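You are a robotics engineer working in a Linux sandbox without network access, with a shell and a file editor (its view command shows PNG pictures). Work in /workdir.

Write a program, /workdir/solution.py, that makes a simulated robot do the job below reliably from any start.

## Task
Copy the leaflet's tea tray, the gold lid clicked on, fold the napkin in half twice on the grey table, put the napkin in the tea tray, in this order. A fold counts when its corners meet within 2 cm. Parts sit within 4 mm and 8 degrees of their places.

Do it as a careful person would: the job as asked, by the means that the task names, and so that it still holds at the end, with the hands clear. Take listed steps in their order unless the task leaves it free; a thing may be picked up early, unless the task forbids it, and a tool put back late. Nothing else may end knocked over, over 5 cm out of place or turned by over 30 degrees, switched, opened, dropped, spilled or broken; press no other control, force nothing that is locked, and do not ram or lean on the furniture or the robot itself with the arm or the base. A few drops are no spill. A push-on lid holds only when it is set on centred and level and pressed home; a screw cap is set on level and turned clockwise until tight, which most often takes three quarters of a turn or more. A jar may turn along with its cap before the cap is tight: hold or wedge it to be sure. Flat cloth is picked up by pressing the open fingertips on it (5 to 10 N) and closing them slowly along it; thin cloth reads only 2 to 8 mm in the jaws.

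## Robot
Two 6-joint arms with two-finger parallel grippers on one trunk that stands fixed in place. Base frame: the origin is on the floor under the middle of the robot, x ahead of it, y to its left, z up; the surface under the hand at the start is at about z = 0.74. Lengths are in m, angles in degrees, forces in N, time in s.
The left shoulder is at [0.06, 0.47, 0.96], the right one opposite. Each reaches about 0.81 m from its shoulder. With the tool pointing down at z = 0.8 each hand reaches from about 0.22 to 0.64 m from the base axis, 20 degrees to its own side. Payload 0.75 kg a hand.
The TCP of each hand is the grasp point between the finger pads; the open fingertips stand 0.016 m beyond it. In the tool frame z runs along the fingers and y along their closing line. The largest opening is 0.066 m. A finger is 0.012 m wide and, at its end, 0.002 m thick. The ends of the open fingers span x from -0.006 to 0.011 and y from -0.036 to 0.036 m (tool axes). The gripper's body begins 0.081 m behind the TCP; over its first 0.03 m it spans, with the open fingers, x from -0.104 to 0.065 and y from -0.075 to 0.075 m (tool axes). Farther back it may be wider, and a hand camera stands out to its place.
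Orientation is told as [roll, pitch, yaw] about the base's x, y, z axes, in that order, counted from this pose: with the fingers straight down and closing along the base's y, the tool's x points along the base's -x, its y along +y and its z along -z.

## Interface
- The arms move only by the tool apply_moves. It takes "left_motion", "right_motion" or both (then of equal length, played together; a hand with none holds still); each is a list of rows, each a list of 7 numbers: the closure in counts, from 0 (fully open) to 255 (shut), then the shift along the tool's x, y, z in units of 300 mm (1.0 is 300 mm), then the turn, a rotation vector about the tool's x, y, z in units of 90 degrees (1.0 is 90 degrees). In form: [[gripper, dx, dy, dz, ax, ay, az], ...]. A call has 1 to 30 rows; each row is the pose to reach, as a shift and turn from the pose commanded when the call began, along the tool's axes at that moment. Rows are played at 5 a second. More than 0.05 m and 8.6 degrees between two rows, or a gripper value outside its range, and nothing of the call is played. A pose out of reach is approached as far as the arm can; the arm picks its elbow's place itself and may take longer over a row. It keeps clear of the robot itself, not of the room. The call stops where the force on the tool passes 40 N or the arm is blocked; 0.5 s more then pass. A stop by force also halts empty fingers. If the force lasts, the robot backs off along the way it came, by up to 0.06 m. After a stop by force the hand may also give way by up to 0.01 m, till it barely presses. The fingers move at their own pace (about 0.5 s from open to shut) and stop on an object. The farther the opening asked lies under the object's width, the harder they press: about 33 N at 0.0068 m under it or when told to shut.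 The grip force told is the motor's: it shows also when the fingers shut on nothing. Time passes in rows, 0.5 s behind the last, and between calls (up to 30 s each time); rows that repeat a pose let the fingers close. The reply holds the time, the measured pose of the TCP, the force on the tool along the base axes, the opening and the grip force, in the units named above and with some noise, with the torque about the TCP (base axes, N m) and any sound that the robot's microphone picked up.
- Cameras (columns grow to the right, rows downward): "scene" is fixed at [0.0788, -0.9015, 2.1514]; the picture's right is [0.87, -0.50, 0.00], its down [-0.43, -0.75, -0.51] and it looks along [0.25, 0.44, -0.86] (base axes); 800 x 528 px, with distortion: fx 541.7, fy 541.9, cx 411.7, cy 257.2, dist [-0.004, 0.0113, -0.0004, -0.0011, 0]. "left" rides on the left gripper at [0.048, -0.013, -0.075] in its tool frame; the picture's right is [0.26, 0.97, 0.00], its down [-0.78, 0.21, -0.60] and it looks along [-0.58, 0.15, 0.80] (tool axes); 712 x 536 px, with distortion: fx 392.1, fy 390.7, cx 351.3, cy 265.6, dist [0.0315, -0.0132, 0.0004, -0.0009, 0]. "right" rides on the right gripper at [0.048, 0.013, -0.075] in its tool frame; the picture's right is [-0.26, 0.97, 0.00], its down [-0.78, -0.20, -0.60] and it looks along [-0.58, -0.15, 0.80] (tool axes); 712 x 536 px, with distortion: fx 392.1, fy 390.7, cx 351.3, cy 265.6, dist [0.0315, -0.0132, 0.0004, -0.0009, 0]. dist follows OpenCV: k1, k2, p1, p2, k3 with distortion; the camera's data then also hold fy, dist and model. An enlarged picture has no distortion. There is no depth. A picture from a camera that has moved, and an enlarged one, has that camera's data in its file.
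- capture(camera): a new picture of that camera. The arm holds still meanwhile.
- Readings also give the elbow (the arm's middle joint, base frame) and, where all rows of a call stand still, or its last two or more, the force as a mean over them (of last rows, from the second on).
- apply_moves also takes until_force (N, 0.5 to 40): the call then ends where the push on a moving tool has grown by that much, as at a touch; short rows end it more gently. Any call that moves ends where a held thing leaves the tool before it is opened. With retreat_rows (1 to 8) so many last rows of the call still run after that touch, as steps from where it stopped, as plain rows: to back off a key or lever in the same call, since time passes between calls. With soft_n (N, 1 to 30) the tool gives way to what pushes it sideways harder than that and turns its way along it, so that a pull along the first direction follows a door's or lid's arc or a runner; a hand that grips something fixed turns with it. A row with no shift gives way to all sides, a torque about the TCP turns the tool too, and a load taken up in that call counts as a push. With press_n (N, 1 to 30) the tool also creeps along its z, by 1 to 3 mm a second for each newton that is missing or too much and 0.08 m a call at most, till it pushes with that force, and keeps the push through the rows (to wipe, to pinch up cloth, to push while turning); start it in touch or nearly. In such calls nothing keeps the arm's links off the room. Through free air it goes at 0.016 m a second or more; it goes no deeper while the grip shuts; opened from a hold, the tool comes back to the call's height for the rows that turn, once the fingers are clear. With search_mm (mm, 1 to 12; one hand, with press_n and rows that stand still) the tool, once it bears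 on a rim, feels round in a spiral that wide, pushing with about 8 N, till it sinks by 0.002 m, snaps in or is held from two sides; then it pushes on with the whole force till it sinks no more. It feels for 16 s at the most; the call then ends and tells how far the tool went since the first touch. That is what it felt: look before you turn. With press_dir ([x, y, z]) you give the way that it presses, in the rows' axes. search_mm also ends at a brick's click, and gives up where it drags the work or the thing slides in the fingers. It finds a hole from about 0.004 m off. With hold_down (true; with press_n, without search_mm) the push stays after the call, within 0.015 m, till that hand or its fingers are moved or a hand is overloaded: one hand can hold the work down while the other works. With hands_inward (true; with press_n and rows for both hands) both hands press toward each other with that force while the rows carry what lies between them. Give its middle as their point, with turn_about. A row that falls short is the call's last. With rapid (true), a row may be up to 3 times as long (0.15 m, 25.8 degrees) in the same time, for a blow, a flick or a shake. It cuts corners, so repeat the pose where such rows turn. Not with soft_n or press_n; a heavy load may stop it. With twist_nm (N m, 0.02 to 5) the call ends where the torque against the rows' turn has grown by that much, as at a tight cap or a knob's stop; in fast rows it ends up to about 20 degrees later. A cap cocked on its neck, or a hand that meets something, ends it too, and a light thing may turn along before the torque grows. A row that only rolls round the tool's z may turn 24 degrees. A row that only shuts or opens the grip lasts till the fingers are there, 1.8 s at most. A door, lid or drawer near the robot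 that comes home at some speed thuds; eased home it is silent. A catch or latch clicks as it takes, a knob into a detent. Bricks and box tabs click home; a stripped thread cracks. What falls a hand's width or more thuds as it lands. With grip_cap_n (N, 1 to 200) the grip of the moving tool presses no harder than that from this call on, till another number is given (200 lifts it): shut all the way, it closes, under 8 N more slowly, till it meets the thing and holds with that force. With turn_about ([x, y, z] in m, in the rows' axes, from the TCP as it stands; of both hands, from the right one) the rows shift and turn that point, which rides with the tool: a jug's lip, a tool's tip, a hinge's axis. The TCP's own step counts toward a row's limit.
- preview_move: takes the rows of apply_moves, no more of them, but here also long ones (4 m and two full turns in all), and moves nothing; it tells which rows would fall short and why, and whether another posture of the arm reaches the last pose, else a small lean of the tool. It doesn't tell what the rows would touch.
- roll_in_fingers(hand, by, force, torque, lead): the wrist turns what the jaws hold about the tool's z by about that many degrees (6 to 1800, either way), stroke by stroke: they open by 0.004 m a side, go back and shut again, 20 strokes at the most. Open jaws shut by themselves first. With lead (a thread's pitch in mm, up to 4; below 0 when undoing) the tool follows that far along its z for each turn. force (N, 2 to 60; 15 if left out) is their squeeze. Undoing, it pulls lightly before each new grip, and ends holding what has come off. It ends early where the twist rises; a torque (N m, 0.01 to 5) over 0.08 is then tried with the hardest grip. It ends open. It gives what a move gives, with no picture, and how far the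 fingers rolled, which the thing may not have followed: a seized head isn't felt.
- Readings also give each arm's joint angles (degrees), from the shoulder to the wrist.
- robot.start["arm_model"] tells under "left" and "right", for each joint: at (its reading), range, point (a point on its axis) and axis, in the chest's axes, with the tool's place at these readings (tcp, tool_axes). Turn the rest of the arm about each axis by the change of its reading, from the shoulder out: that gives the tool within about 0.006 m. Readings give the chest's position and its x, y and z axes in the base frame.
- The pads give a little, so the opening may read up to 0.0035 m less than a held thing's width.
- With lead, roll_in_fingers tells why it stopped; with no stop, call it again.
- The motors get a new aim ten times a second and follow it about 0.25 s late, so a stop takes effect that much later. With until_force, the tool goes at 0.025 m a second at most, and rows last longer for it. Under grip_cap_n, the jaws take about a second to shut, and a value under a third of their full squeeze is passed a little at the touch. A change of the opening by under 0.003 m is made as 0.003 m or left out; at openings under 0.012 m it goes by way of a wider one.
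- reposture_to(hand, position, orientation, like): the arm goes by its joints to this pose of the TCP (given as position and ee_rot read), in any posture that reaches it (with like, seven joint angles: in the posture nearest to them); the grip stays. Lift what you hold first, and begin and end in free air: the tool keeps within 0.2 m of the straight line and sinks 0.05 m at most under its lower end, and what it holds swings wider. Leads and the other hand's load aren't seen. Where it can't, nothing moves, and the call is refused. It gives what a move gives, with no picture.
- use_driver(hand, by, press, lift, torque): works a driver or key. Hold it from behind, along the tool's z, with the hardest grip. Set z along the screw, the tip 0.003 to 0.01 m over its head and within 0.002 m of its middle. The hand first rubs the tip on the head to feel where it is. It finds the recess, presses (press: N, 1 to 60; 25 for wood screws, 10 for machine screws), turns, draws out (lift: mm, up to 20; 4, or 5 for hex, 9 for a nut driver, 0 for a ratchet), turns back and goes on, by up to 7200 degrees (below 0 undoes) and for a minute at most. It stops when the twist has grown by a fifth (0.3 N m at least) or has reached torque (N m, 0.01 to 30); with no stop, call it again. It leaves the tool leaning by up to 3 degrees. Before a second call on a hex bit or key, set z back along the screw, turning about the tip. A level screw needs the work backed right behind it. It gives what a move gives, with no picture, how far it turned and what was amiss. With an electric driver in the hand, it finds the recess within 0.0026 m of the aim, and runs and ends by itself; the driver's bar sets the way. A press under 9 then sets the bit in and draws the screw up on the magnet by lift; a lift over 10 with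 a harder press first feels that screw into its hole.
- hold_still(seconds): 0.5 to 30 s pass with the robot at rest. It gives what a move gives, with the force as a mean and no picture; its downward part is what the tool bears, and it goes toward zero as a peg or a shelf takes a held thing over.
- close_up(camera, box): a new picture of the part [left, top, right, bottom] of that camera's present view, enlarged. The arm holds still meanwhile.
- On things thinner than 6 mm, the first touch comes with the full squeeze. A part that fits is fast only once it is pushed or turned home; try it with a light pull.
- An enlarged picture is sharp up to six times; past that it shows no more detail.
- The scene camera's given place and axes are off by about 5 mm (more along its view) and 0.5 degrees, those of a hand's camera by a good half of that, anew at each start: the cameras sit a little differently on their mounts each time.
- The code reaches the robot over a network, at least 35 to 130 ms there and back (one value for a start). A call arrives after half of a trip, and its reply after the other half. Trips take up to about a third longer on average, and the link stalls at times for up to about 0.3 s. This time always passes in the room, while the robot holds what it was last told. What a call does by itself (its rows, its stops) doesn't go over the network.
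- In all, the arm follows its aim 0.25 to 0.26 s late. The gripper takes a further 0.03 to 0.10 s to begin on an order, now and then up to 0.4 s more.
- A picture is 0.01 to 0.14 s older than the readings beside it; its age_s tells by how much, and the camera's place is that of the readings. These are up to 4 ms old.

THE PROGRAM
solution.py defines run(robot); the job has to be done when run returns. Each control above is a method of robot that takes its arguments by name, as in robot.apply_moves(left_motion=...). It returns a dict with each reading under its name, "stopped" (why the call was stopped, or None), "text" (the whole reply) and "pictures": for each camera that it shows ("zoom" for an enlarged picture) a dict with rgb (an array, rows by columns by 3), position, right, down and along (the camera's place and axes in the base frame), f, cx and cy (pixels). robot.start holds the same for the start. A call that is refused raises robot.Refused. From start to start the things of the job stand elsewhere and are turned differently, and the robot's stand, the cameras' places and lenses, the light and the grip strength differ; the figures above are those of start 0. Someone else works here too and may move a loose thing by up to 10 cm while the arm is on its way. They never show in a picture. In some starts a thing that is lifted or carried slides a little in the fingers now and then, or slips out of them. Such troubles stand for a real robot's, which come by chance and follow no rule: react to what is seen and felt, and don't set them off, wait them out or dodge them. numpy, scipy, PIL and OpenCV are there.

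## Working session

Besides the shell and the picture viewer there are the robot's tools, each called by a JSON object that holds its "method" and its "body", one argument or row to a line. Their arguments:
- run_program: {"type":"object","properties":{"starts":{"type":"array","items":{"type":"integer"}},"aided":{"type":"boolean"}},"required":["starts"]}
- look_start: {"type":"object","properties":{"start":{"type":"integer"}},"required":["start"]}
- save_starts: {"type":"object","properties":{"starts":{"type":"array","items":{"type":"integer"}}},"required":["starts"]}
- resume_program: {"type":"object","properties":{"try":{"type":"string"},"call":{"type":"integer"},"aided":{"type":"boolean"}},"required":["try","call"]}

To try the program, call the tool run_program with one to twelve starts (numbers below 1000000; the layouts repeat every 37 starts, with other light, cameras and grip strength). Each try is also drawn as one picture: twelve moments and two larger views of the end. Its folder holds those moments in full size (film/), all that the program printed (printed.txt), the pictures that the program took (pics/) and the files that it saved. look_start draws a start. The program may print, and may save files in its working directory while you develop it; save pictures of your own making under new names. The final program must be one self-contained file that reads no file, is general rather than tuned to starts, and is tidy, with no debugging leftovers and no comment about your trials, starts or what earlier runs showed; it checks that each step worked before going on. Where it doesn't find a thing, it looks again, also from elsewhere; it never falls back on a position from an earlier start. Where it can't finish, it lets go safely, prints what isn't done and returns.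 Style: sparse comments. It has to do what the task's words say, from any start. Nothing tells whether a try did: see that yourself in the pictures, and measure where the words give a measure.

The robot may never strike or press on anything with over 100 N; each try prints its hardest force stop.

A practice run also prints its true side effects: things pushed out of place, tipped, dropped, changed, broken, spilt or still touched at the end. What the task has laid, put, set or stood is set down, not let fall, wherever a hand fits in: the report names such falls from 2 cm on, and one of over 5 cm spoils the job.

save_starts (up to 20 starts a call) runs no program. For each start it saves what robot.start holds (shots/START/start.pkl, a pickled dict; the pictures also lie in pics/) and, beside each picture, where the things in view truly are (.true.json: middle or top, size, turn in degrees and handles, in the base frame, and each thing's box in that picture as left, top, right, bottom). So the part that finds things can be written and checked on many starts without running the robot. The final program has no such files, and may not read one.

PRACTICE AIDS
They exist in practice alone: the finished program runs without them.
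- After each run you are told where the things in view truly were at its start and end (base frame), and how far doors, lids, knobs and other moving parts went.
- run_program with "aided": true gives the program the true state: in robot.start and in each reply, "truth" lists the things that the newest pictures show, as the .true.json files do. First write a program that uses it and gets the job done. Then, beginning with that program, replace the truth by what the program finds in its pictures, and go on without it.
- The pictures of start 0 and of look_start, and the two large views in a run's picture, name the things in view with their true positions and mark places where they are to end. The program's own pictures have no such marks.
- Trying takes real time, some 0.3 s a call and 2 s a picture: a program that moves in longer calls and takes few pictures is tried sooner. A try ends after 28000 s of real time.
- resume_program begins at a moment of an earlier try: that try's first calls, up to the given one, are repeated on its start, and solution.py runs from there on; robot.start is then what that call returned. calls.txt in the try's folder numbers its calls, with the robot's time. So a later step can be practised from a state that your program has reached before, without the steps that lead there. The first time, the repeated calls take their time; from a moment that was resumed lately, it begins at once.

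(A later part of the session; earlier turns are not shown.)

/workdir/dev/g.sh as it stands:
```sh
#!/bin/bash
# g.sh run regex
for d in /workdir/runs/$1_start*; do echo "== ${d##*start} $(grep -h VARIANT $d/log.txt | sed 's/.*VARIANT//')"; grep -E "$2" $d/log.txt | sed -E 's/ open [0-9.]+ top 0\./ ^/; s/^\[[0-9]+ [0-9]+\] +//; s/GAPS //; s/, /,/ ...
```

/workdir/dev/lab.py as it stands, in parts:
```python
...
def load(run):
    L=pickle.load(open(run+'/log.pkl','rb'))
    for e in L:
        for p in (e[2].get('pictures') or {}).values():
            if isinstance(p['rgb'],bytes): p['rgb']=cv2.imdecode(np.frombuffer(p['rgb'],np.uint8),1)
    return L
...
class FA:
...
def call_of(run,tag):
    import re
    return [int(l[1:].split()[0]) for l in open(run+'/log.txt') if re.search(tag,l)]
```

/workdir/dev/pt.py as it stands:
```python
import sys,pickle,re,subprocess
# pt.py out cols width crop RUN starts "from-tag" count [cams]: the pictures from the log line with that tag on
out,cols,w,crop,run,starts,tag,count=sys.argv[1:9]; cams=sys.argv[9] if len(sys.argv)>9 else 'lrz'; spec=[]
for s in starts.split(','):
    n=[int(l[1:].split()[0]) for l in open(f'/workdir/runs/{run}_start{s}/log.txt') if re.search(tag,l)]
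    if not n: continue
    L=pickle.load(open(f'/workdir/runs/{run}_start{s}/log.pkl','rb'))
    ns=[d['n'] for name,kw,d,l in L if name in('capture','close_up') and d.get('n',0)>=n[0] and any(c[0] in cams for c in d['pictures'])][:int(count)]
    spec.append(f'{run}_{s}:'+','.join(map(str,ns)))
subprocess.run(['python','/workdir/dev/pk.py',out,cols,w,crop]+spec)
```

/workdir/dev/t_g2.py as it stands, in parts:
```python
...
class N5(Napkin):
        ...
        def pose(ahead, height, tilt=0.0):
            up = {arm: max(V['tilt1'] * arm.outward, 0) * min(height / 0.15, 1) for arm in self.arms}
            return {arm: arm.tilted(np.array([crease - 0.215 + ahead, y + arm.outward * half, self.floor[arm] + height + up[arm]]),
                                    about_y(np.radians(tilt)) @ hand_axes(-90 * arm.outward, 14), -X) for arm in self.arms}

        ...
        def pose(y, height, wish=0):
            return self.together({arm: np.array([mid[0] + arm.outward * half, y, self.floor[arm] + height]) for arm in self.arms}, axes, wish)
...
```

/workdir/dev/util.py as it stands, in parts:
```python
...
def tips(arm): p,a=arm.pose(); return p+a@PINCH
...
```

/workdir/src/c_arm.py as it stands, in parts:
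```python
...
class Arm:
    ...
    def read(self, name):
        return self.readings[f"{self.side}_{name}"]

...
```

View /workdir/dev/n077.jpg

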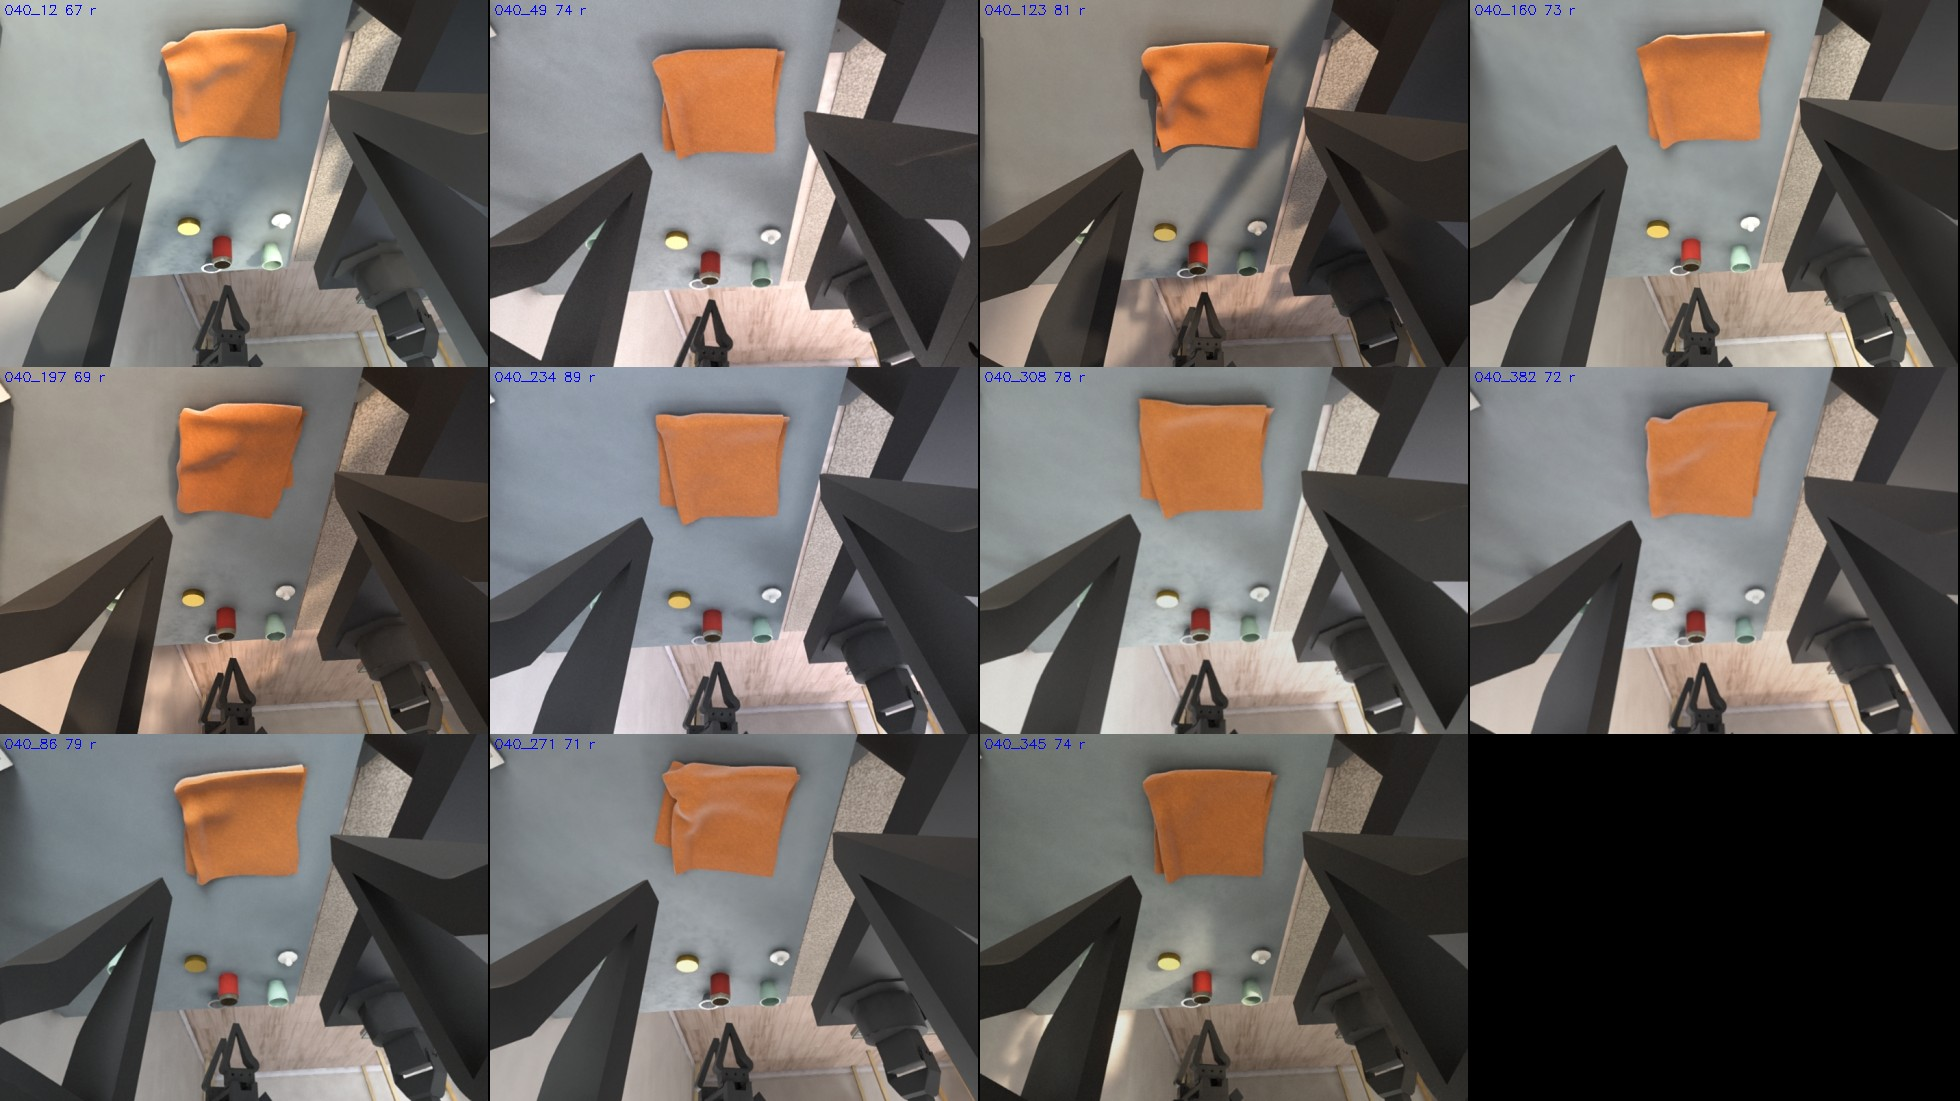

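```bash
cd /workdir; dev/g.sh 039 "FOLD 1|skew|  open|hang0|FOLD 2" 130; python dev/pt.py dev/n078.jpg 4 490 - 039 12,49,123,160,197,234,308,382,86,271,345,419 "FOLD 2" 1 r; dev/g.sh 040 "skew|length" 130
```

```text
== 12  [0.007, 6, -0.02, 0.0, 0.018, 0.004]
bulge 9.9 crease 8 width 168 skew -6.7
FOLD 1 [[4,-6,-1],[6,-6,0],[-10,-344,-1],[-8,-344,0]] ^754
open [0.007,0.0017] [[-0.4,-2.1],[2.1,5]]
2 hang0 [[-29,-25,9],[-8,-3,-12],[-20,-40,23],[1,-18,2]] ^956
open [0.002,0.0017] 0
FOLD 2 [[-41,-19,1],[-9,81,0],[-27,-101,0],[5,-1,-1]] ^789
== 123  [0.007, 18, 0.01, 0.04, 0.018, 0.004]
bulge 7.2 crease -3.4 width 177 skew -7.1
FOLD 1 [[8,-15,0],[13,-14,0],[-21,-344,0],[-16,-343,0]] ^762
open [0.0015,0] [[1.8,-1.8],[-0.6,4.4]]
2 hang0 [[-3,-18,0],[16,7,0],[82,-108,0],[101,-83,0]] ^936
open [0.0015,0] 0
FOLD 2 [[34,20,0],[-7,36,0],[169,-49,0],[128,-33,0]] ^78
== 160  [0.007, 18, 0.01, 0.04, 0.03, 0.004]
bulge 8 crease 6.9 width 168 skew -8.6
FOLD 1 [[3,-8,-1],[6,-7,0],[-7,-344,-1],[-4,-343,0]] ^755
open [0.0054,0] [[0.9,-1.6],[1.6,3.9]]
2 hang0 [[-3,-15,0],[19,-1,0],[-2,-107,0],[20,-93,0]] ^939
open [0.0014,0] 0
FOLD 2 [[-1,-1,-1],[59,9,0],[-88,-60,-9],[-28,-50,-8]] ^783
== 197  [0.007, 18, 0.01, 0.0, 0.012, 0.007]
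bulge 8.2 crease 6 width 166 skew -7.6
FOLD 1 [[4,-7,-1],[6,-8,0],[-9,-343,-1],[-7,-344,0]] ^755
open [0.0093,0.0077] [[1.4,-1.9],[0.7,5.5]]
2 hang0 [[-7,0,4],[-8,0,0],[24,-30,3],[23,-30,-1]] ^946
open [0.0019,0.0015] 0
FOLD 2 [[7,-14,0],[4,7,0],[22,-58,0],[19,-37,0]] ^801
== 234  [0.016, 18, 0.01, 0.0, 0.018, 0.004]
bulge 4.6 crease 4.6 width 169 skew -4.9
FOLD 1 [[6,-7,0],[6,-6,0],[-17,-344,0],[-17,-343,0]] ^754
open [0.0038,0.0062] [[1,-1.7],[1.3,5.3]]
2 hang0 [[6,-1,2],[-6,6,0],[11,-40,0],[-1,-33,-2]] ^943
open [0.0017,0.0017] 0
FOLD 2 [[8,-5,-1],[1,9,0],[3,-12,-2],[-4,2,-1]] ^776
== 271  [0.016, 18, 0.01, 0.04, 0.018, 0.007]
bulge 2.3 crease 5.1 width 168 skew -5.3
FOLD 1 [[9,-6,0],[8,-7,0],[-13,-343,0],[-14,-344,0]] ^756
open [0.0017,0.0045] [[3.3,-2.4],[1.7,7.9]]
2 hang0 [[-8,13,0],[32,10,0],[26,-83,0],[66,-86,0]] ^943
open [0.0017,0] 0
FOLD 2 [[-6,43,0],[23,54,0],[40,-47,0],[69,-36,0]] ^777
== 308  [0.016, 6, 0.01, 0.04, 0.012, 0.004]
bulge 7.9 crease 7.6 width 167 skew -5.4
FOLD 1 [[4,-7,0],[5,-7,0],[-17,-344,0],[-16,-344,0]] ^755
open [0.005,0.0065] [[0.3,-1.2],[1.1,4.8]]
2 hang0 [[6,-2,1],[-8,4,-2],[12,-34,1],[-2,-28,-2]] ^946
open [0.0018,0.0018] 0
FOLD 2 [[8,-4,0],[-7,9,0],[10,-11,-2],[-5,2,-2]] ^77
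== 345  [0.028, 18, 0.01, 0.04, 0.018, 0.004]
bulge 8 crease 7 width 170 skew -6.6
FOLD 1 [[6,-7,0],[5,-8,0],[-10,-343,0],[-11,-344,0]] ^755
open [0.0111,0.006] [[0.1,-0.7],[0.4,3.7]]
2 hang0 [[9,-11,0],[30,-3,-10],[-3,-86,10],[18,-78,0]] ^953
open [0.0108,0] 0
FOLD 2 [[14,-1,0],[55,6,-2],[-28,-103,2],[13,-96,0]] ^78
== 382  [0.003, 18, 0.01, 0.04, 0.018, 0.004]
bulge 8.9 crease 8 width 166 skew -4
FOLD 1 [[3,-8,-1],[7,-8,0],[-7,-344,-1],[-3,-344,0]] ^755
open [0.0098,0.0022] [[0.2,-2],[0.8,4.7]]
2 hang0 [[-25,-1,19],[9,2,-20],[-22,-52,34],[12,-49,-5]] ^945
open [0.002,0.0017] 0
FOLD 2 [[-26,-24,0],[-2,91,1],[-10,-115,-1],[14,0,0]] ^78
== 419  [0.007, 6, 0.01, 0.04, 0.018, 0.004]
bulge 10 crease 8 width 170 skew -6
FOLD 1 [[4,-6,0],[6,-6,0],[-13,-343,0],[-11,-343,0]] ^755
open [0.0081,0] [[2.4,-4.2],[0.5,4.4]]
2 hang0 [[2,30,-1],[0,-21,-3],[30,-59,2],[28,-110,0]] ^948
open [0.002,0] 0
FOLD 2 [[35,30,-5],[15,23,0],[42,-33,-8],[22,-40,-3]] ^791
== 49  [0.007, 6, -0.02, 0.0, 0.018, 0.007]
bulge 6.2 crease 6.8 width 166 skew -6
FOLD 1 [[10,-7,0],[6,-9,0],[-12,-342,0],[-16,-344,0]] ^755
open [0.0068,0] [[0,-3],[-4,3.8]]
2 hang0 [[11,5,0],[12,-47,-17],[-20,-64,17],[-19,-116,0]] ^948
open [0.002,0] 0
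FOLD 2 [[80,7,1],[45,-61,-6],[-22,-19,2],[-57,-87,-5]] ^79
== 86  [0.007, 18, 0.01, 0.0, 0.018, 0.004]
bulge 8.1 crease 7.9 width 169 skew -8.3
FOLD 1 [[4,-7,-1],[6,-7,0],[-6,-344,-1],[-4,-344,0]] ^755
open [0.0048,0.0061] [[1.3,-2.9],[1.5,2.8]]
2 hang0 [[3,-1,2],[1,11,3],[-5,-34,-1],[-7,-22,0]] ^945
open [0.0014,0.0017] 0
FOLD 2 [[6,-7,0],[-2,-1,0],[-4,-6,-2],[-12,0,-2]] ^771
12
== 12  (3.5, 3, 42, 2, 0, (15, 30))
length -1 346
length 1 340
bulge 4.9 crease 4.6 width 169 skew -3.5
== 123  (3.5, 4, 30, 6, 0, (0, 10))
length -1 346
length 1 340
bulge 9.9 crease 5 width 170 skew -6
== 160  (4.5, 4, 42, 6, 0, (0, 10))
length -1 348
length 1 342
bulge 7.9 crease 6 width 170 skew -8.3
== 197  (5.5, 4, 42, 2, 0, (0, 10))
length -1 348
length 1 338
bulge 8 crease 6 width 168 skew -4.3
== 234  (3.5, 3, 50, 2, 0, (0, 10))
length -1 346
length 1 338
bulge 4.5 crease 6.7 width 168 skew -5.8
== 271  (4.5, 3, 30, 2, -20, (0, 10))
length -1 344
length 1 338
bulge 3.9 crease 6.7 width 168 skew -5.3
== 308  (5.5, 3, 30, 2, 0, (0, 10))
length -1 348
length 1 338
bulge 5 crease 4.9 width 168 skew -3.6
== 345  (3.5, 4, 42, 2, -20, (0, 10))
length -1 348
length 1 340
bulge 5 crease 6 width 170 skew -4.3
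== 382  (4.5, 4, 42, 2, 0, (-10, 0))
length -1 348
length 1 340
bulge 9.8 crease 9 width 168 skew -7
== 419  (4.5, 3, 42, 2, 15, (0, 10))
length -1 338
length 1 336
bulge -2 crease 4.9 width 170 skew -3.3
== 49  (4.5, 3, 30, 2, 0, (15, 30))
length -1 348
length 1 342
bulge 11 crease 6 width 172 skew -7.3
== 86  (5.5, 3, 42, 2, -20, (15, 30))
length -1 348
length 1 340
bulge 5 crease 7.2 width 170 skew -5.3
```

View /workdir/dev/n078.jpg

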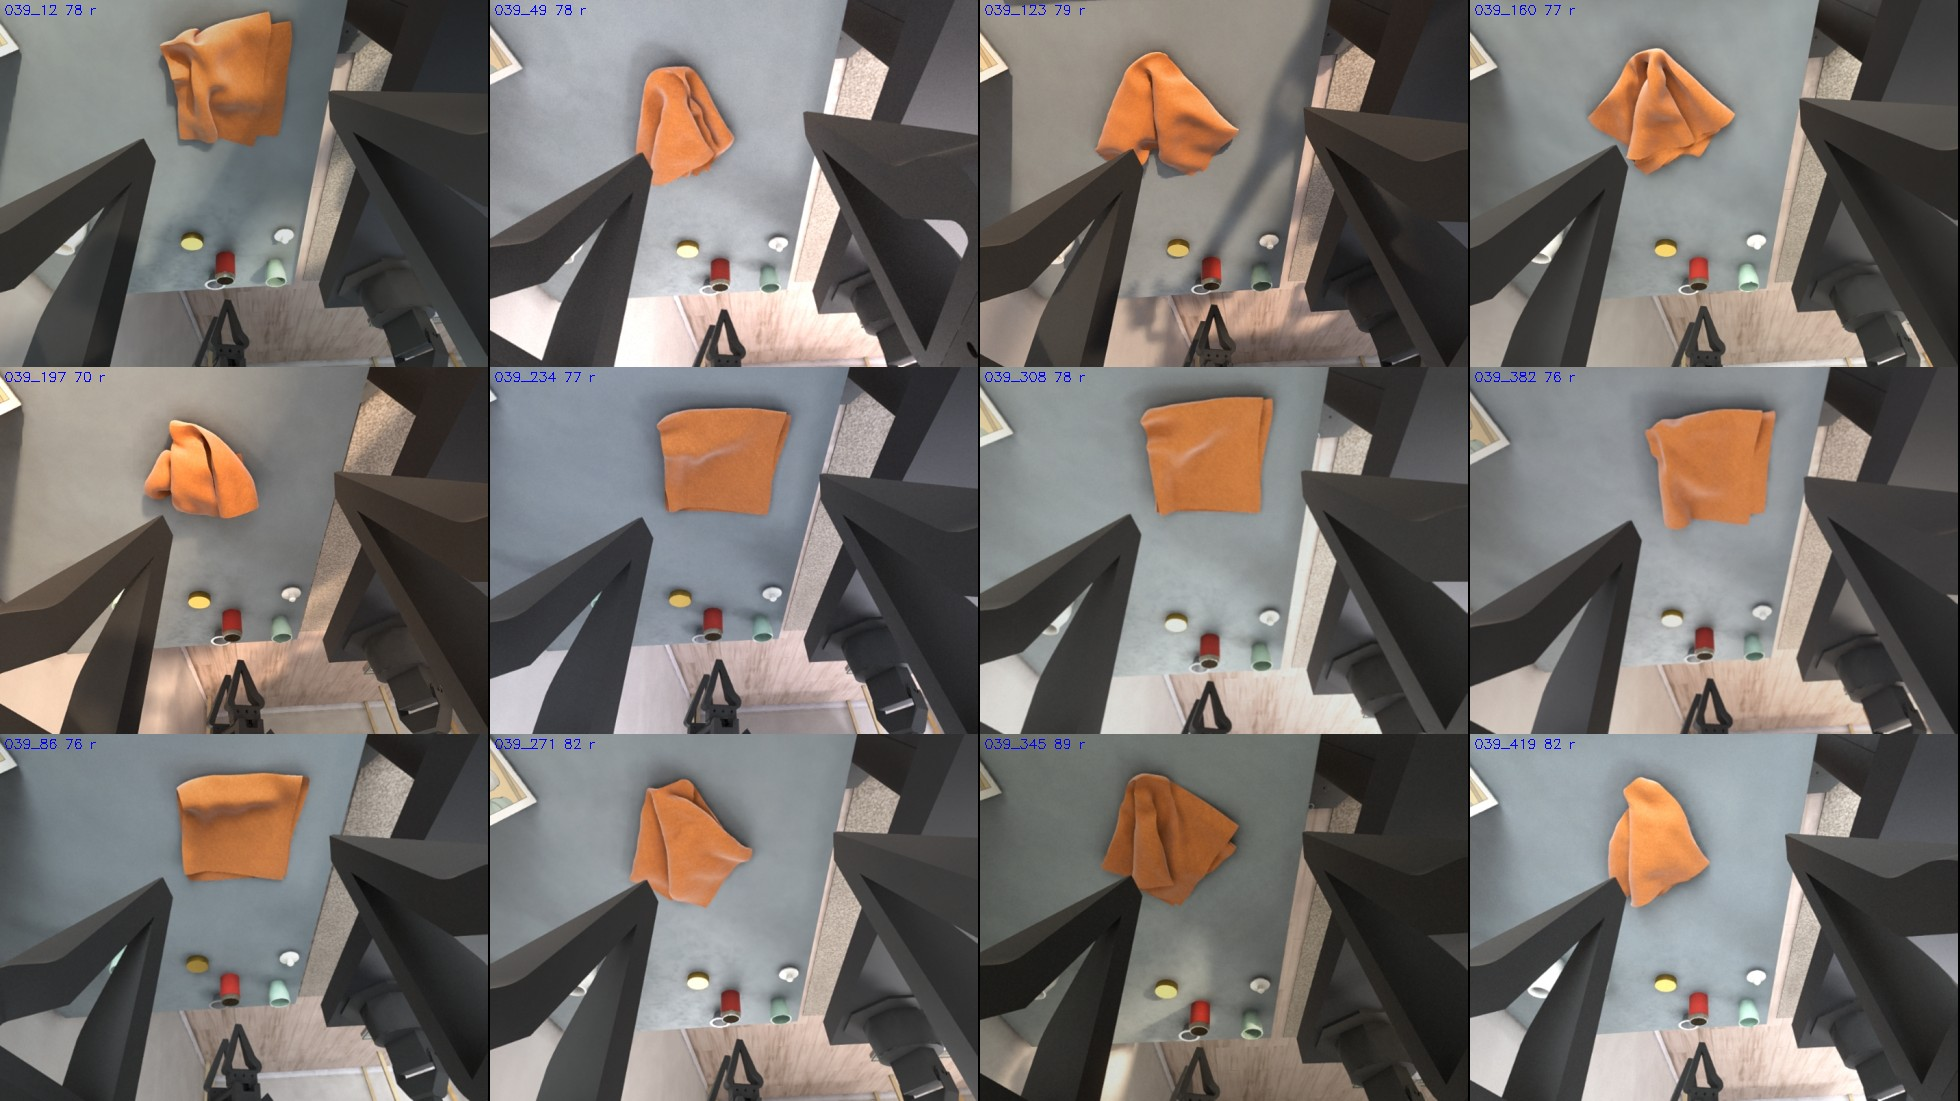

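```bash
cd /workdir; diff dev/t_f2.py dev/t_g2.py | head -120; cat > dev/e28.py <<'E'
import sys; sys.path.insert(0,'/workdir/dev')
from lab import *
run=sys.argv[1]
for s in sys.argv[2].split(','):
    r=f'/workdir/runs/{run}_start{s}'; L=load(r)
    a=call_of(r,'edge seen')[0]; b=call_of(r,'2 pinched')[0]
    print('==',s)
    for e in L:
        if e[0]=='apply_moves' and a<e[2].get('n',0)<b and 'arms' in e[2]:
            o=[]
            for side in('left','right'):
                f=FA(side,(e[0],e[1],e[2],e[2])); p,ax=f.pose()
                o.append('%s op %.0f roll %.1f yaw %.1f'%((f.tips()*1000).round(1),1000*f.read('opening'),np.degrees(ax[2,1]),np.degrees(-ax[0,1])))
            print(e[2]['n'],[k[0] for k in e[1] if 'motion' in k],len(list(e[1].values())[0]),*o)
E
python dev/e28.py 040 12,49,234,345; python dev/e28.py 039 234,308
```

```text
56c56,57
<         poses = {L: (far - V['li'] * across, hand_axes(hd, 6)), R: (near + 0.008 * across, hand_axes(hd - 2, 40))}
---
>         yaw = 4
>         poses = {L: (far - 0.016 * across, hand_axes(hd, 6)), R: (near + (V['in'] + 0.0022) * across, hand_axes(hd + yaw, 40))}
63,66c64,66
<             ins = self.insets(R); LOG('  inset', [e and round(float(e) * 1000, 1) for e in ins])
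<             known = [e for e in ins if e is not None]
<             miss = V['in'] - (np.mean(known) if len(known) == 2 else (known[0] - 0.002 if known else -0.003))
<             if again == 2 or abs(miss) < 0.0014 and len(known) == 2:
---
>             ins = self.insets(R); LOG('  inset', ' '.join(str(e and round(float(e) * 1000, 1)) for e in ins), 'yaw', round(yaw, 1))
>             misses = V['in'] - np.array([-0.002 if e is None else e for e in ins])
>             if again == 2 or abs(misses).max() < 0.0016:
68c68,69
<             poses[R] = poses[R][0] + 0.9 * miss * across, poses[R][1]
---
>             yaw = np.clip(yaw + 0.8 * np.degrees((misses[0] - misses[1]) / 0.053), -4, 9)
>             poses[R] = poses[R][0] + 0.85 * misses.mean() * across, hand_axes(hd + yaw, 40)
122c123
<         arm, tray, corners, depth = self.right, self.bench.tray, outline.corners(), 0.042
---
>         arm, tray, corners, depth = self.right, self.bench.tray, outline.corners(), V['depth']
124c125
<         inward, crease = turned(along, 90), corners[:2].mean(0)
---
>         inward, crease = turned(along, 90), corners[:2].mean(0) + V['off'] * along
128c129
<         self.approach(poses, depth + 0.016)
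---
>         self.approach(poses, min(depth + 0.016, 0.066))
130c131
<         inner = arm.tips()[:2] + inward * arm.read('opening') / 2
---
>         arm.look(); inner = arm.tips()[:2] + inward * arm.read('opening') / 2
132c133
<         LOG('PINCH 3', arm.read('opening'), 'inner moved', ((arm.tips()[:2] + inward * arm.read('opening') / 2 - inner) * 1000).round(1))
---
>         LOG('PINCH 3', arm.read('opening'), 'inner moved', ((arm.tips()[:2] + inward * arm.read('opening') / 2 - inner) * 1000).round(1)); arm.look(); GAPS('3 pinched')
137c138
<             return {arm: arm.tilted(basin + tray.axes @ [0, y, height], turn(np.radians([roll, 0, 0])) @ hand_axes(0, 8), Y)}
---
>             return {arm: arm.tilted(basin + tray.axes @ [V['off'], y, height], turn(np.radians([roll, 0, 0])) @ hand_axes(0, 8), Y)}
139,150c140,145
<         end = depth - 0.105
<         if V['mode'] == 'low':
<             self.lift([arm], 0.038, -0.01 * inward)
<             glide([pose(min(TRAY_HALF[1] + 0.03, arm.tips()[1] - basin[1] - 0.05), 0.04, 15), pose(TRAY_HALF[1] - 0.06, 0.045, 15)], 0.01)
<             glide([pose(end + 0.04, 0.038, 15), pose(end, 0.02, 30)], 0.01)
<         else:
<             y = arm.tips()[1] - basin[1]
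<             glide([pose(y, 0.1, 0), pose(y - 0.02, 0.175, 0), pose(end + 0.185, 0.175, 0), pose(end + 0.185, 0.143, 0)], 0.014)
<             ZOOM(arm.tips() - 0.07 * UP, 0.12); GAPS('3 hang')
<             way = [(0.04, 0.138, 0), (0.075, 0.125, 4), (0.11, 0.1, 10), (0.145, 0.066, 18), (0.175, 0.032, 26), (0.183, 0.023, 30), (0.185, 0.02, 30)]
<             stops = [pose(end + 0.185 - a, h, r)[arm] for a, h, r in way]
<             send({arm: arm.aims_for([(t - ax @ PINCH, ax) for t, ax in stops])}, rapid=True)
---
>         end = depth - 0.105; r0, r1 = V['rolls']
>         self.lift([arm], 0.038, -0.01 * inward)
>         arm.look(); GAPS('3 lifted')
>         glide([pose(min(TRAY_HALF[1] + 0.03, arm.tips()[1] - basin[1] - 0.05), 0.04, r0)], 0.01)
>         arm.look(); GAPS('3 drawn')
>         glide([pose(TRAY_HALF[1] - 0.06, 0.045, r0), pose(end + 0.04, 0.038, r0), pose(end, 0.02, r1)], 0.01)
153c148
<         glide([pose(end - depth, 0.035, 30), pose(end - depth - 0.01, 0.08, 20)], 0.008)
---
>         glide([pose(end - depth, 0.03, r1), pose(end - depth - 0.01, 0.08, r1)], 0.008)
165,166c160,161
<     li,ll,end,ext,h,t2=[(7,6,-20,0,18,4),(7,6,-20,0,18,7),(7,18,10,0,18,4),(7,18,10,40,18,4),(7,18,10,40,30,4),(7,18,10,0,12,7),(16,18,10,0,18,4),(16,18,10,40,18,7),(16,6,10,40,12,4),(28,18,10,40,18,4),(3,18,10,40,18,4),(7,6,10,40,18,4)][k]
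<     V.update(li=li/1000,ll=ll,end=end/1000,ext=ext/1000,h=h/1000,t2=t2/1000); LOG('VARIANT',list(V.values())); V.update(tilt1=0,mode='low',extra=.006); V['in']=.003
---
>     row=[(3.5,3,42,2,0,(15,30)),(4.5,3,30,2,0,(15,30)),(5.5,3,42,2,-20,(15,30)),(3.5,4,30,6,0,(0,10)),(4.5,4,42,6,0,(0,10)),(5.5,4,42,2,0,(0,10)),(3.5,3,50,2,0,(0,10)),(4.5,3,30,2,-20,(0,10)),(5.5,3,30,2,0,(0,10)),(3.5,4,42,2,-20,(0,10)),(4.5,4,42,2,0,(-10,0)),(4.5,3,42,2,15,(0,10))][k]
>     V.update(zip(('in','t2','depth','extra','off'),np.array(row[:5])/1000)); V.update(rolls=row[5],tilt1=0,ll=18,end=.01,ext=0,h=.016); LOG('VARIANT',row)
== 12
47 ['l', 'r'] 4 [448.1  46.1 749.3] op 52 roll -0.1 yaw -1.9 [298.7  53.3 747.7] op 53 roll 0.3 yaw 2.2
48 ['l'] 1 [449.2  46.1 746.6] op 52 roll 0.2 yaw -1.3 [298.6  53.2 747.5] op 53 roll 0.2 yaw 2.2
49 ['r'] 1 [449.7  44.8 746.9] op 52 roll 0.1 yaw -1.3 [299.1  53.4 745.9] op 53 roll -0.2 yaw 2.4
50 ['l', 'r'] 4 [448.6  44.8 742.4] op 52 roll -0.2 yaw -1.9 [299.7  56.6 745.5] op 53 roll 0.3 yaw 2.5
51 ['l', 'r'] 4 [448.8  44.7 742.1] op 52 roll -0.3 yaw -1.9 [300.3  57.  745.6] op 52 roll 0.3 yaw 2.8
53 ['r', 'l'] 10 [448.6  44.5 742.1] op 4 roll -0.2 yaw -1.9 [301.1  56.6 745.4] op 4 roll 0.3 yaw 2.3
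== 49
47 ['l', 'r'] 4 [443.9  45.8 750.3] op 53 roll 0.1 yaw 0.1 [293.3  51.1 747.6] op 53 roll 0.1 yaw 4.3
48 ['l'] 1 [444.4  44.1 747.6] op 53 roll -0.2 yaw 0.3 [293.2  51.1 747.4] op 53 roll 0.1 yaw 4.4
49 ['l'] 1 [443.9  45.1 748.2] op 53 roll 0.0 yaw 0.2 [293.1  51.  747.2] op 53 roll 0.1 yaw 4.3
50 ['r'] 1 [444.   46.2 748.1] op 53 roll 0.2 yaw 0.1 [293.7  52.2 746.6] op 53 roll -0.0 yaw 3.9
51 ['l', 'r'] 4 [444.6  44.  744.3] op 53 roll -0.2 yaw 0.2 [293.6  53.1 746. ] op 53 roll 0.2 yaw 4.5
52 ['l', 'r'] 4 [444.8  43.7 743.8] op 53 roll -0.2 yaw 0.2 [293.6  53.1 745.8] op 53 roll -0.0 yaw 4.7
54 ['r'] 3 [444.9  43.6 743.9] op 53 roll -0.2 yaw 0.2 [292.7  51.1 750.4] op 53 roll -0.3 yaw 4.6
55 ['r'] 3 [444.9  43.6 743.9] op 53 roll -0.2 yaw 0.2 [293.8  51.4 748.4] op 53 roll -0.1 yaw 1.6
56 ['r'] 1 [444.9  43.6 743.9] op 53 roll -0.2 yaw 0.2 [294.1  52.7 746.3] op 53 roll 0.3 yaw 1.5
57 ['r'] 4 [445.   43.6 743.9] op 53 roll -0.2 yaw 0.2 [295.7  55.2 745.8] op 53 roll 0.5 yaw 1.9
58 ['r'] 4 [445.   43.6 743.8] op 53 roll -0.2 yaw 0.2 [295.8  55.1 745.7] op 53 roll 0.2 yaw 1.9
60 ['r', 'l'] 10 [446.3  44.4 743.8] op 7 roll -0.3 yaw 0.2 [296.3  56.  745.4] op 7 roll 0.6 yaw 1.8
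== 234
49 ['l', 'r'] 4 [445.   47.2 749.2] op 53 roll -0.0 yaw -2.2 [297.1  57.2 748.2] op 53 roll -0.1 yaw 2.0
50 ['l'] 1 [445.5  47.7 745.3] op 53 roll 0.1 yaw -2.1 [297.   57.1 748. ] op 53 roll -0.1 yaw 2.0
51 ['l'] 1 [448.3  45.1 751.2] op 53 roll -0.2 yaw -2.0 [296.9  57.1 747.9] op 53 roll -0.1 yaw 2.0
52 ['r'] 1 [448.9  44.3 752. ] op 53 roll -0.4 yaw -2.0 [298.2  58.6 745.6] op 53 roll 0.2 yaw 1.7
53 ['l', 'r'] 6 [447.1  46.4 742.6] op 53 roll -0.2 yaw -2.2 [298.4  59.4 745.2] op 53 roll 0.0 yaw 2.7
54 ['l', 'r'] 4 [447.1  46.4 742.4] op 53 roll -0.1 yaw -2.2 [297.9  59.6 744.4] op 53 roll -0.0 yaw 2.7
56 ['r'] 4 [447.1  46.4 742.4] op 53 roll -0.2 yaw -2.2 [296.9  58.  750. ] op 53 roll -0.4 yaw 2.6
57 ['r'] 3 [447.1  46.3 742.4] op 53 roll -0.2 yaw -2.2 [300.2  58.3 748.2] op 53 roll 0.0 yaw 1.7
58 ['r'] 1 [447.1  46.3 742.4] op 53 roll -0.2 yaw -2.2 [300.4  57.7 745.7] op 53 roll 0.0 yaw 1.9
59 ['r'] 4 [447.1  46.4 742.4] op 53 roll -0.1 yaw -2.2 [301.5  60.3 745.6] op 53 roll 0.3 yaw 2.0
60 ['r'] 4 [447.1  46.4 742.4] op 53 roll -0.2 yaw -2.2 [301.6  60.9 745.5] op 53 roll 0.1 yaw 2.2
62 ['r'] 3 [447.1  46.3 742.4] op 53 roll -0.1 yaw -2.2 [301.2  59.6 750.4] op 53 roll -0.1 yaw 2.0
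63 ['r'] 3 [447.1  46.3 742.4] op 53 roll -0.1 yaw -2.2 [298.5  58.2 748.1] op 53 roll -0.0 yaw 2.3
64 ['r'] 1 [447.1  46.3 742.4] op 53 roll -0.1 yaw -2.2 [298.1  57.3 744.5] op 53 roll -0.1 yaw 2.9
65 ['r'] 1 [447.1  46.3 742.4] op 53 roll -0.1 yaw -2.2 [299.1  57.2 744.5] op 53 roll -0.1 yaw 2.0
66 ['r'] 4 [447.1  46.4 742.4] op 53 roll -0.1 yaw -2.2 [298.9  58.4 744.5] op 53 roll -0.0 yaw 2.5
67 ['r'] 4 [447.1  46.4 742.3] op 53 roll -0.1 yaw -2.2 [298.9  58.3 744.3] op 53 roll -0.3 yaw 2.7
69 ['r', 'l'] 10 [446.9  46.5 742.7] op 39 roll -0.1 yaw -2.1 [298.   57.1 744.4] op 38 roll -0.5 yaw 2.4
70 ['r', 'l'] 4 [447.2  46.3 742.3] op 36 roll -0.1 yaw -2.2 [297.7  57.7 744.4] op 38 roll -0.4 yaw 2.6
71 ['r', 'l'] 7 [447.4  47.  742.9] op 27 roll 0.0 yaw -2.2 [296.1  56.1 744.4] op 28 roll -1.0 yaw 2.2
72 ['r', 'l'] 4 [447.7  46.9 742.3] op 27 roll 0.1 yaw -2.2 [296.5  56.3 744.3] op 27 roll -0.9 yaw 2.2
73 ['r', 'l'] 5 [449.   47.3 742.5] op 8 roll 0.1 yaw -2.2 [294.9  61.  744.3] op 5 roll -0.5 yaw 3.0
== 345
52 ['l', 'r'] 4 [448.1  46.  749.2] op 53 roll 0.0 yaw 0.1 [297.7  51.2 749.7] op 53 roll 0.1 yaw 4.1
53 ['l'] 1 [447.7  46.2 745.5] op 53 roll 0.0 yaw 0.0 [297.6  51.3 749.8] op 53 roll 0.1 yaw 4.1
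54 ['l'] 1 [448.4  45.9 747.5] op 53 roll 0.0 yaw 0.1 [297.6  51.5 749.8] op 53 roll 0.1 yaw 4.0
55 ['r'] 1 [448.7  45.4 748.7] op 53 roll 0.0 yaw 0.1 [298.   52.  746.4] op 53 roll 0.6 yaw 4.3
56 ['r'] 1 [448.8  45.2 749. ] op 53 roll -0.1 yaw 0.0 [297.3  49.7 745.7] op 53 roll -0.2 yaw 4.3
57 ['l', 'r'] 5 [448.2  45.7 743.1] op 53 roll -0.1 yaw 0.0 [298.2  52.9 746. ] op 53 roll 0.5 yaw 4.4
58 ['l', 'r'] 4 [448.1  45.8 742.9] op 53 roll -0.2 yaw -0.1 [298.2  52.7 745.9] op 53 roll 0.4 yaw 4.5
60 ['r', 'l'] 10 [448.1  45.7 742.8] op 6 roll -0.2 yaw -0.1 [300.5  52.4 745.5] op 3 roll 0.4 yaw 4.3
== 234
48 ['l', 'r'] 4 [444.8  46.8 748.1] op 53 roll -0.1 yaw -1.5 [298.8  56.  748.8] op 53 roll 0.2 yaw -3.5
49 ['l'] 1 [446.8  46.4 746.9] op 53 roll 0.0 yaw -1.7 [298.7  56.2 748.8] op 53 roll 0.2 yaw -3.5
50 ['l'] 1 [445.5  47.6 746.1] op 53 roll 0.3 yaw -1.6 [298.7  56.3 748.8] op 53 roll 0.2 yaw -3.5
51 ['r'] 1 [445.5  47.6 746.3] op 53 roll 0.2 yaw -1.6 [299.2  56.8 746.9] op 53 roll 0.3 yaw -3.4
52 ['r'] 1 [445.5  47.6 746.4] op 53 roll 0.2 yaw -1.6 [298.7  55.1 745.3] op 53 roll -0.1 yaw -3.7
53 ['l', 'r'] 4 [446.6  45.5 742.6] op 53 roll -0.2 yaw -1.6 [299.5  57.6 745.7] op 53 roll 0.2 yaw -3.5
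54 ['l', 'r'] 4 [446.8  45.  742.1] op 53 roll -0.2 yaw -1.6 [299.7  58.1 745.6] op 53 roll 0.3 yaw -3.4
56 ['r'] 3 [446.8  45.  742.1] op 53 roll -0.2 yaw -1.6 [299.   56.9 750.1] op 53 roll -0.1 yaw -3.6
57 ['r'] 3 [446.7  44.9 742.3] op 53 roll -0.2 yaw -1.6 [296.4  54.9 747.9] op 53 roll -0.2 yaw -3.6
58 ['r'] 1 [446.7  44.9 742.3] op 53 roll -0.2 yaw -1.6 [296.4  57.5 747.5] op 53 roll 0.7 yaw -3.6
59 ['r'] 1 [446.7  44.9 742.3] op 53 roll -0.2 yaw -1.6 [296.5  55.3 745. ] op 53 roll -0.3 yaw -3.4
60 ['r'] 4 [446.7  44.9 742.3] op 53 roll -0.2 yaw -1.6 [298.   58.6 744.7] op 53 roll 0.8 yaw -3.5
61 ['r'] 4 [446.8  44.9 742.3] op 53 roll -0.2 yaw -1.6 [298.   58.7 744.7] op 53 roll 0.8 yaw -3.5
63 ['r', 'l'] 10 [446.4  44.9 742.2] op 4 roll 0.1 yaw -1.8 [298.   60.8 745.1] op 6 roll 1.1 yaw -3.3
== 308
47 ['l', 'r'] 4 [448.7  44.8 749.9] op 53 roll -0.1 yaw -1.3 [303.7  53.  748.8] op 53 roll 0.3 yaw -3.5
48 ['l'] 1 [447.2  45.  745.4] op 53 roll 0.1 yaw -1.2 [303.6  52.9 748.6] op 53 roll 0.3 yaw -3.4
49 ['l'] 1 [448.6  44.7 747.2] op 53 roll -0.1 yaw -1.4 [303.5  52.8 748.3] op 53 roll 0.3 yaw -3.4
50 ['r'] 1 [448.8  44.8 747.1] op 53 roll -0.1 yaw -1.4 [304.2  52.2 745.8] op 53 roll -0.4 yaw -3.1
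51 ['r'] 1 [448.7  44.9 747.2] op 53 roll -0.1 yaw -1.4 [304.3  54.7 745.6] op 53 roll 0.1 yaw -3.4
52 ['l', 'r'] 4 [448.6  43.9 743.2] op 53 roll -0.2 yaw -1.4 [305.2  55.4 745.8] op 53 roll 0.0 yaw -3.0
53 ['l', 'r'] 4 [448.9  43.7 742.8] op 53 roll -0.0 yaw -1.4 [305.4  55.4 745.6] op 53 roll -0.0 yaw -3.0
55 ['r'] 3 [448.9  43.6 742.8] op 53 roll -0.0 yaw -1.4 [304.6  54.4 751. ] op 53 roll -0.1 yaw -3.1
56 ['r'] 3 [448.9  43.6 742.8] op 53 roll -0.0 yaw -1.4 [300.8  53.4 748.2] op 53 roll 0.1 yaw -3.3
57 ['r'] 1 [448.9  43.6 742.8] op 53 roll -0.0 yaw -1.4 [300.9  55.9 746.6] op 53 roll 0.5 yaw -3.3
58 ['r'] 1 [448.9  43.6 742.8] op 53 roll -0.0 yaw -1.4 [301.5  53.  745.4] op 53 roll -0.3 yaw -3.0
59 ['r'] 4 [448.9  43.7 742.8] op 53 roll -0.0 yaw -1.4 [301.7  56.7 744.9] op 53 roll 0.8 yaw -3.5
60 ['r'] 4 [448.9  43.7 742.8] op 53 roll -0.0 yaw -1.4 [301.7  56.8 745. ] op 53 roll 0.7 yaw -3.2
62 ['r', 'l'] 10 [448.7  43.5 742.8] op 5 roll -0.0 yaw -1.5 [302.3  58.4 745.6] op 6 roll 1.1 yaw -3.4
```

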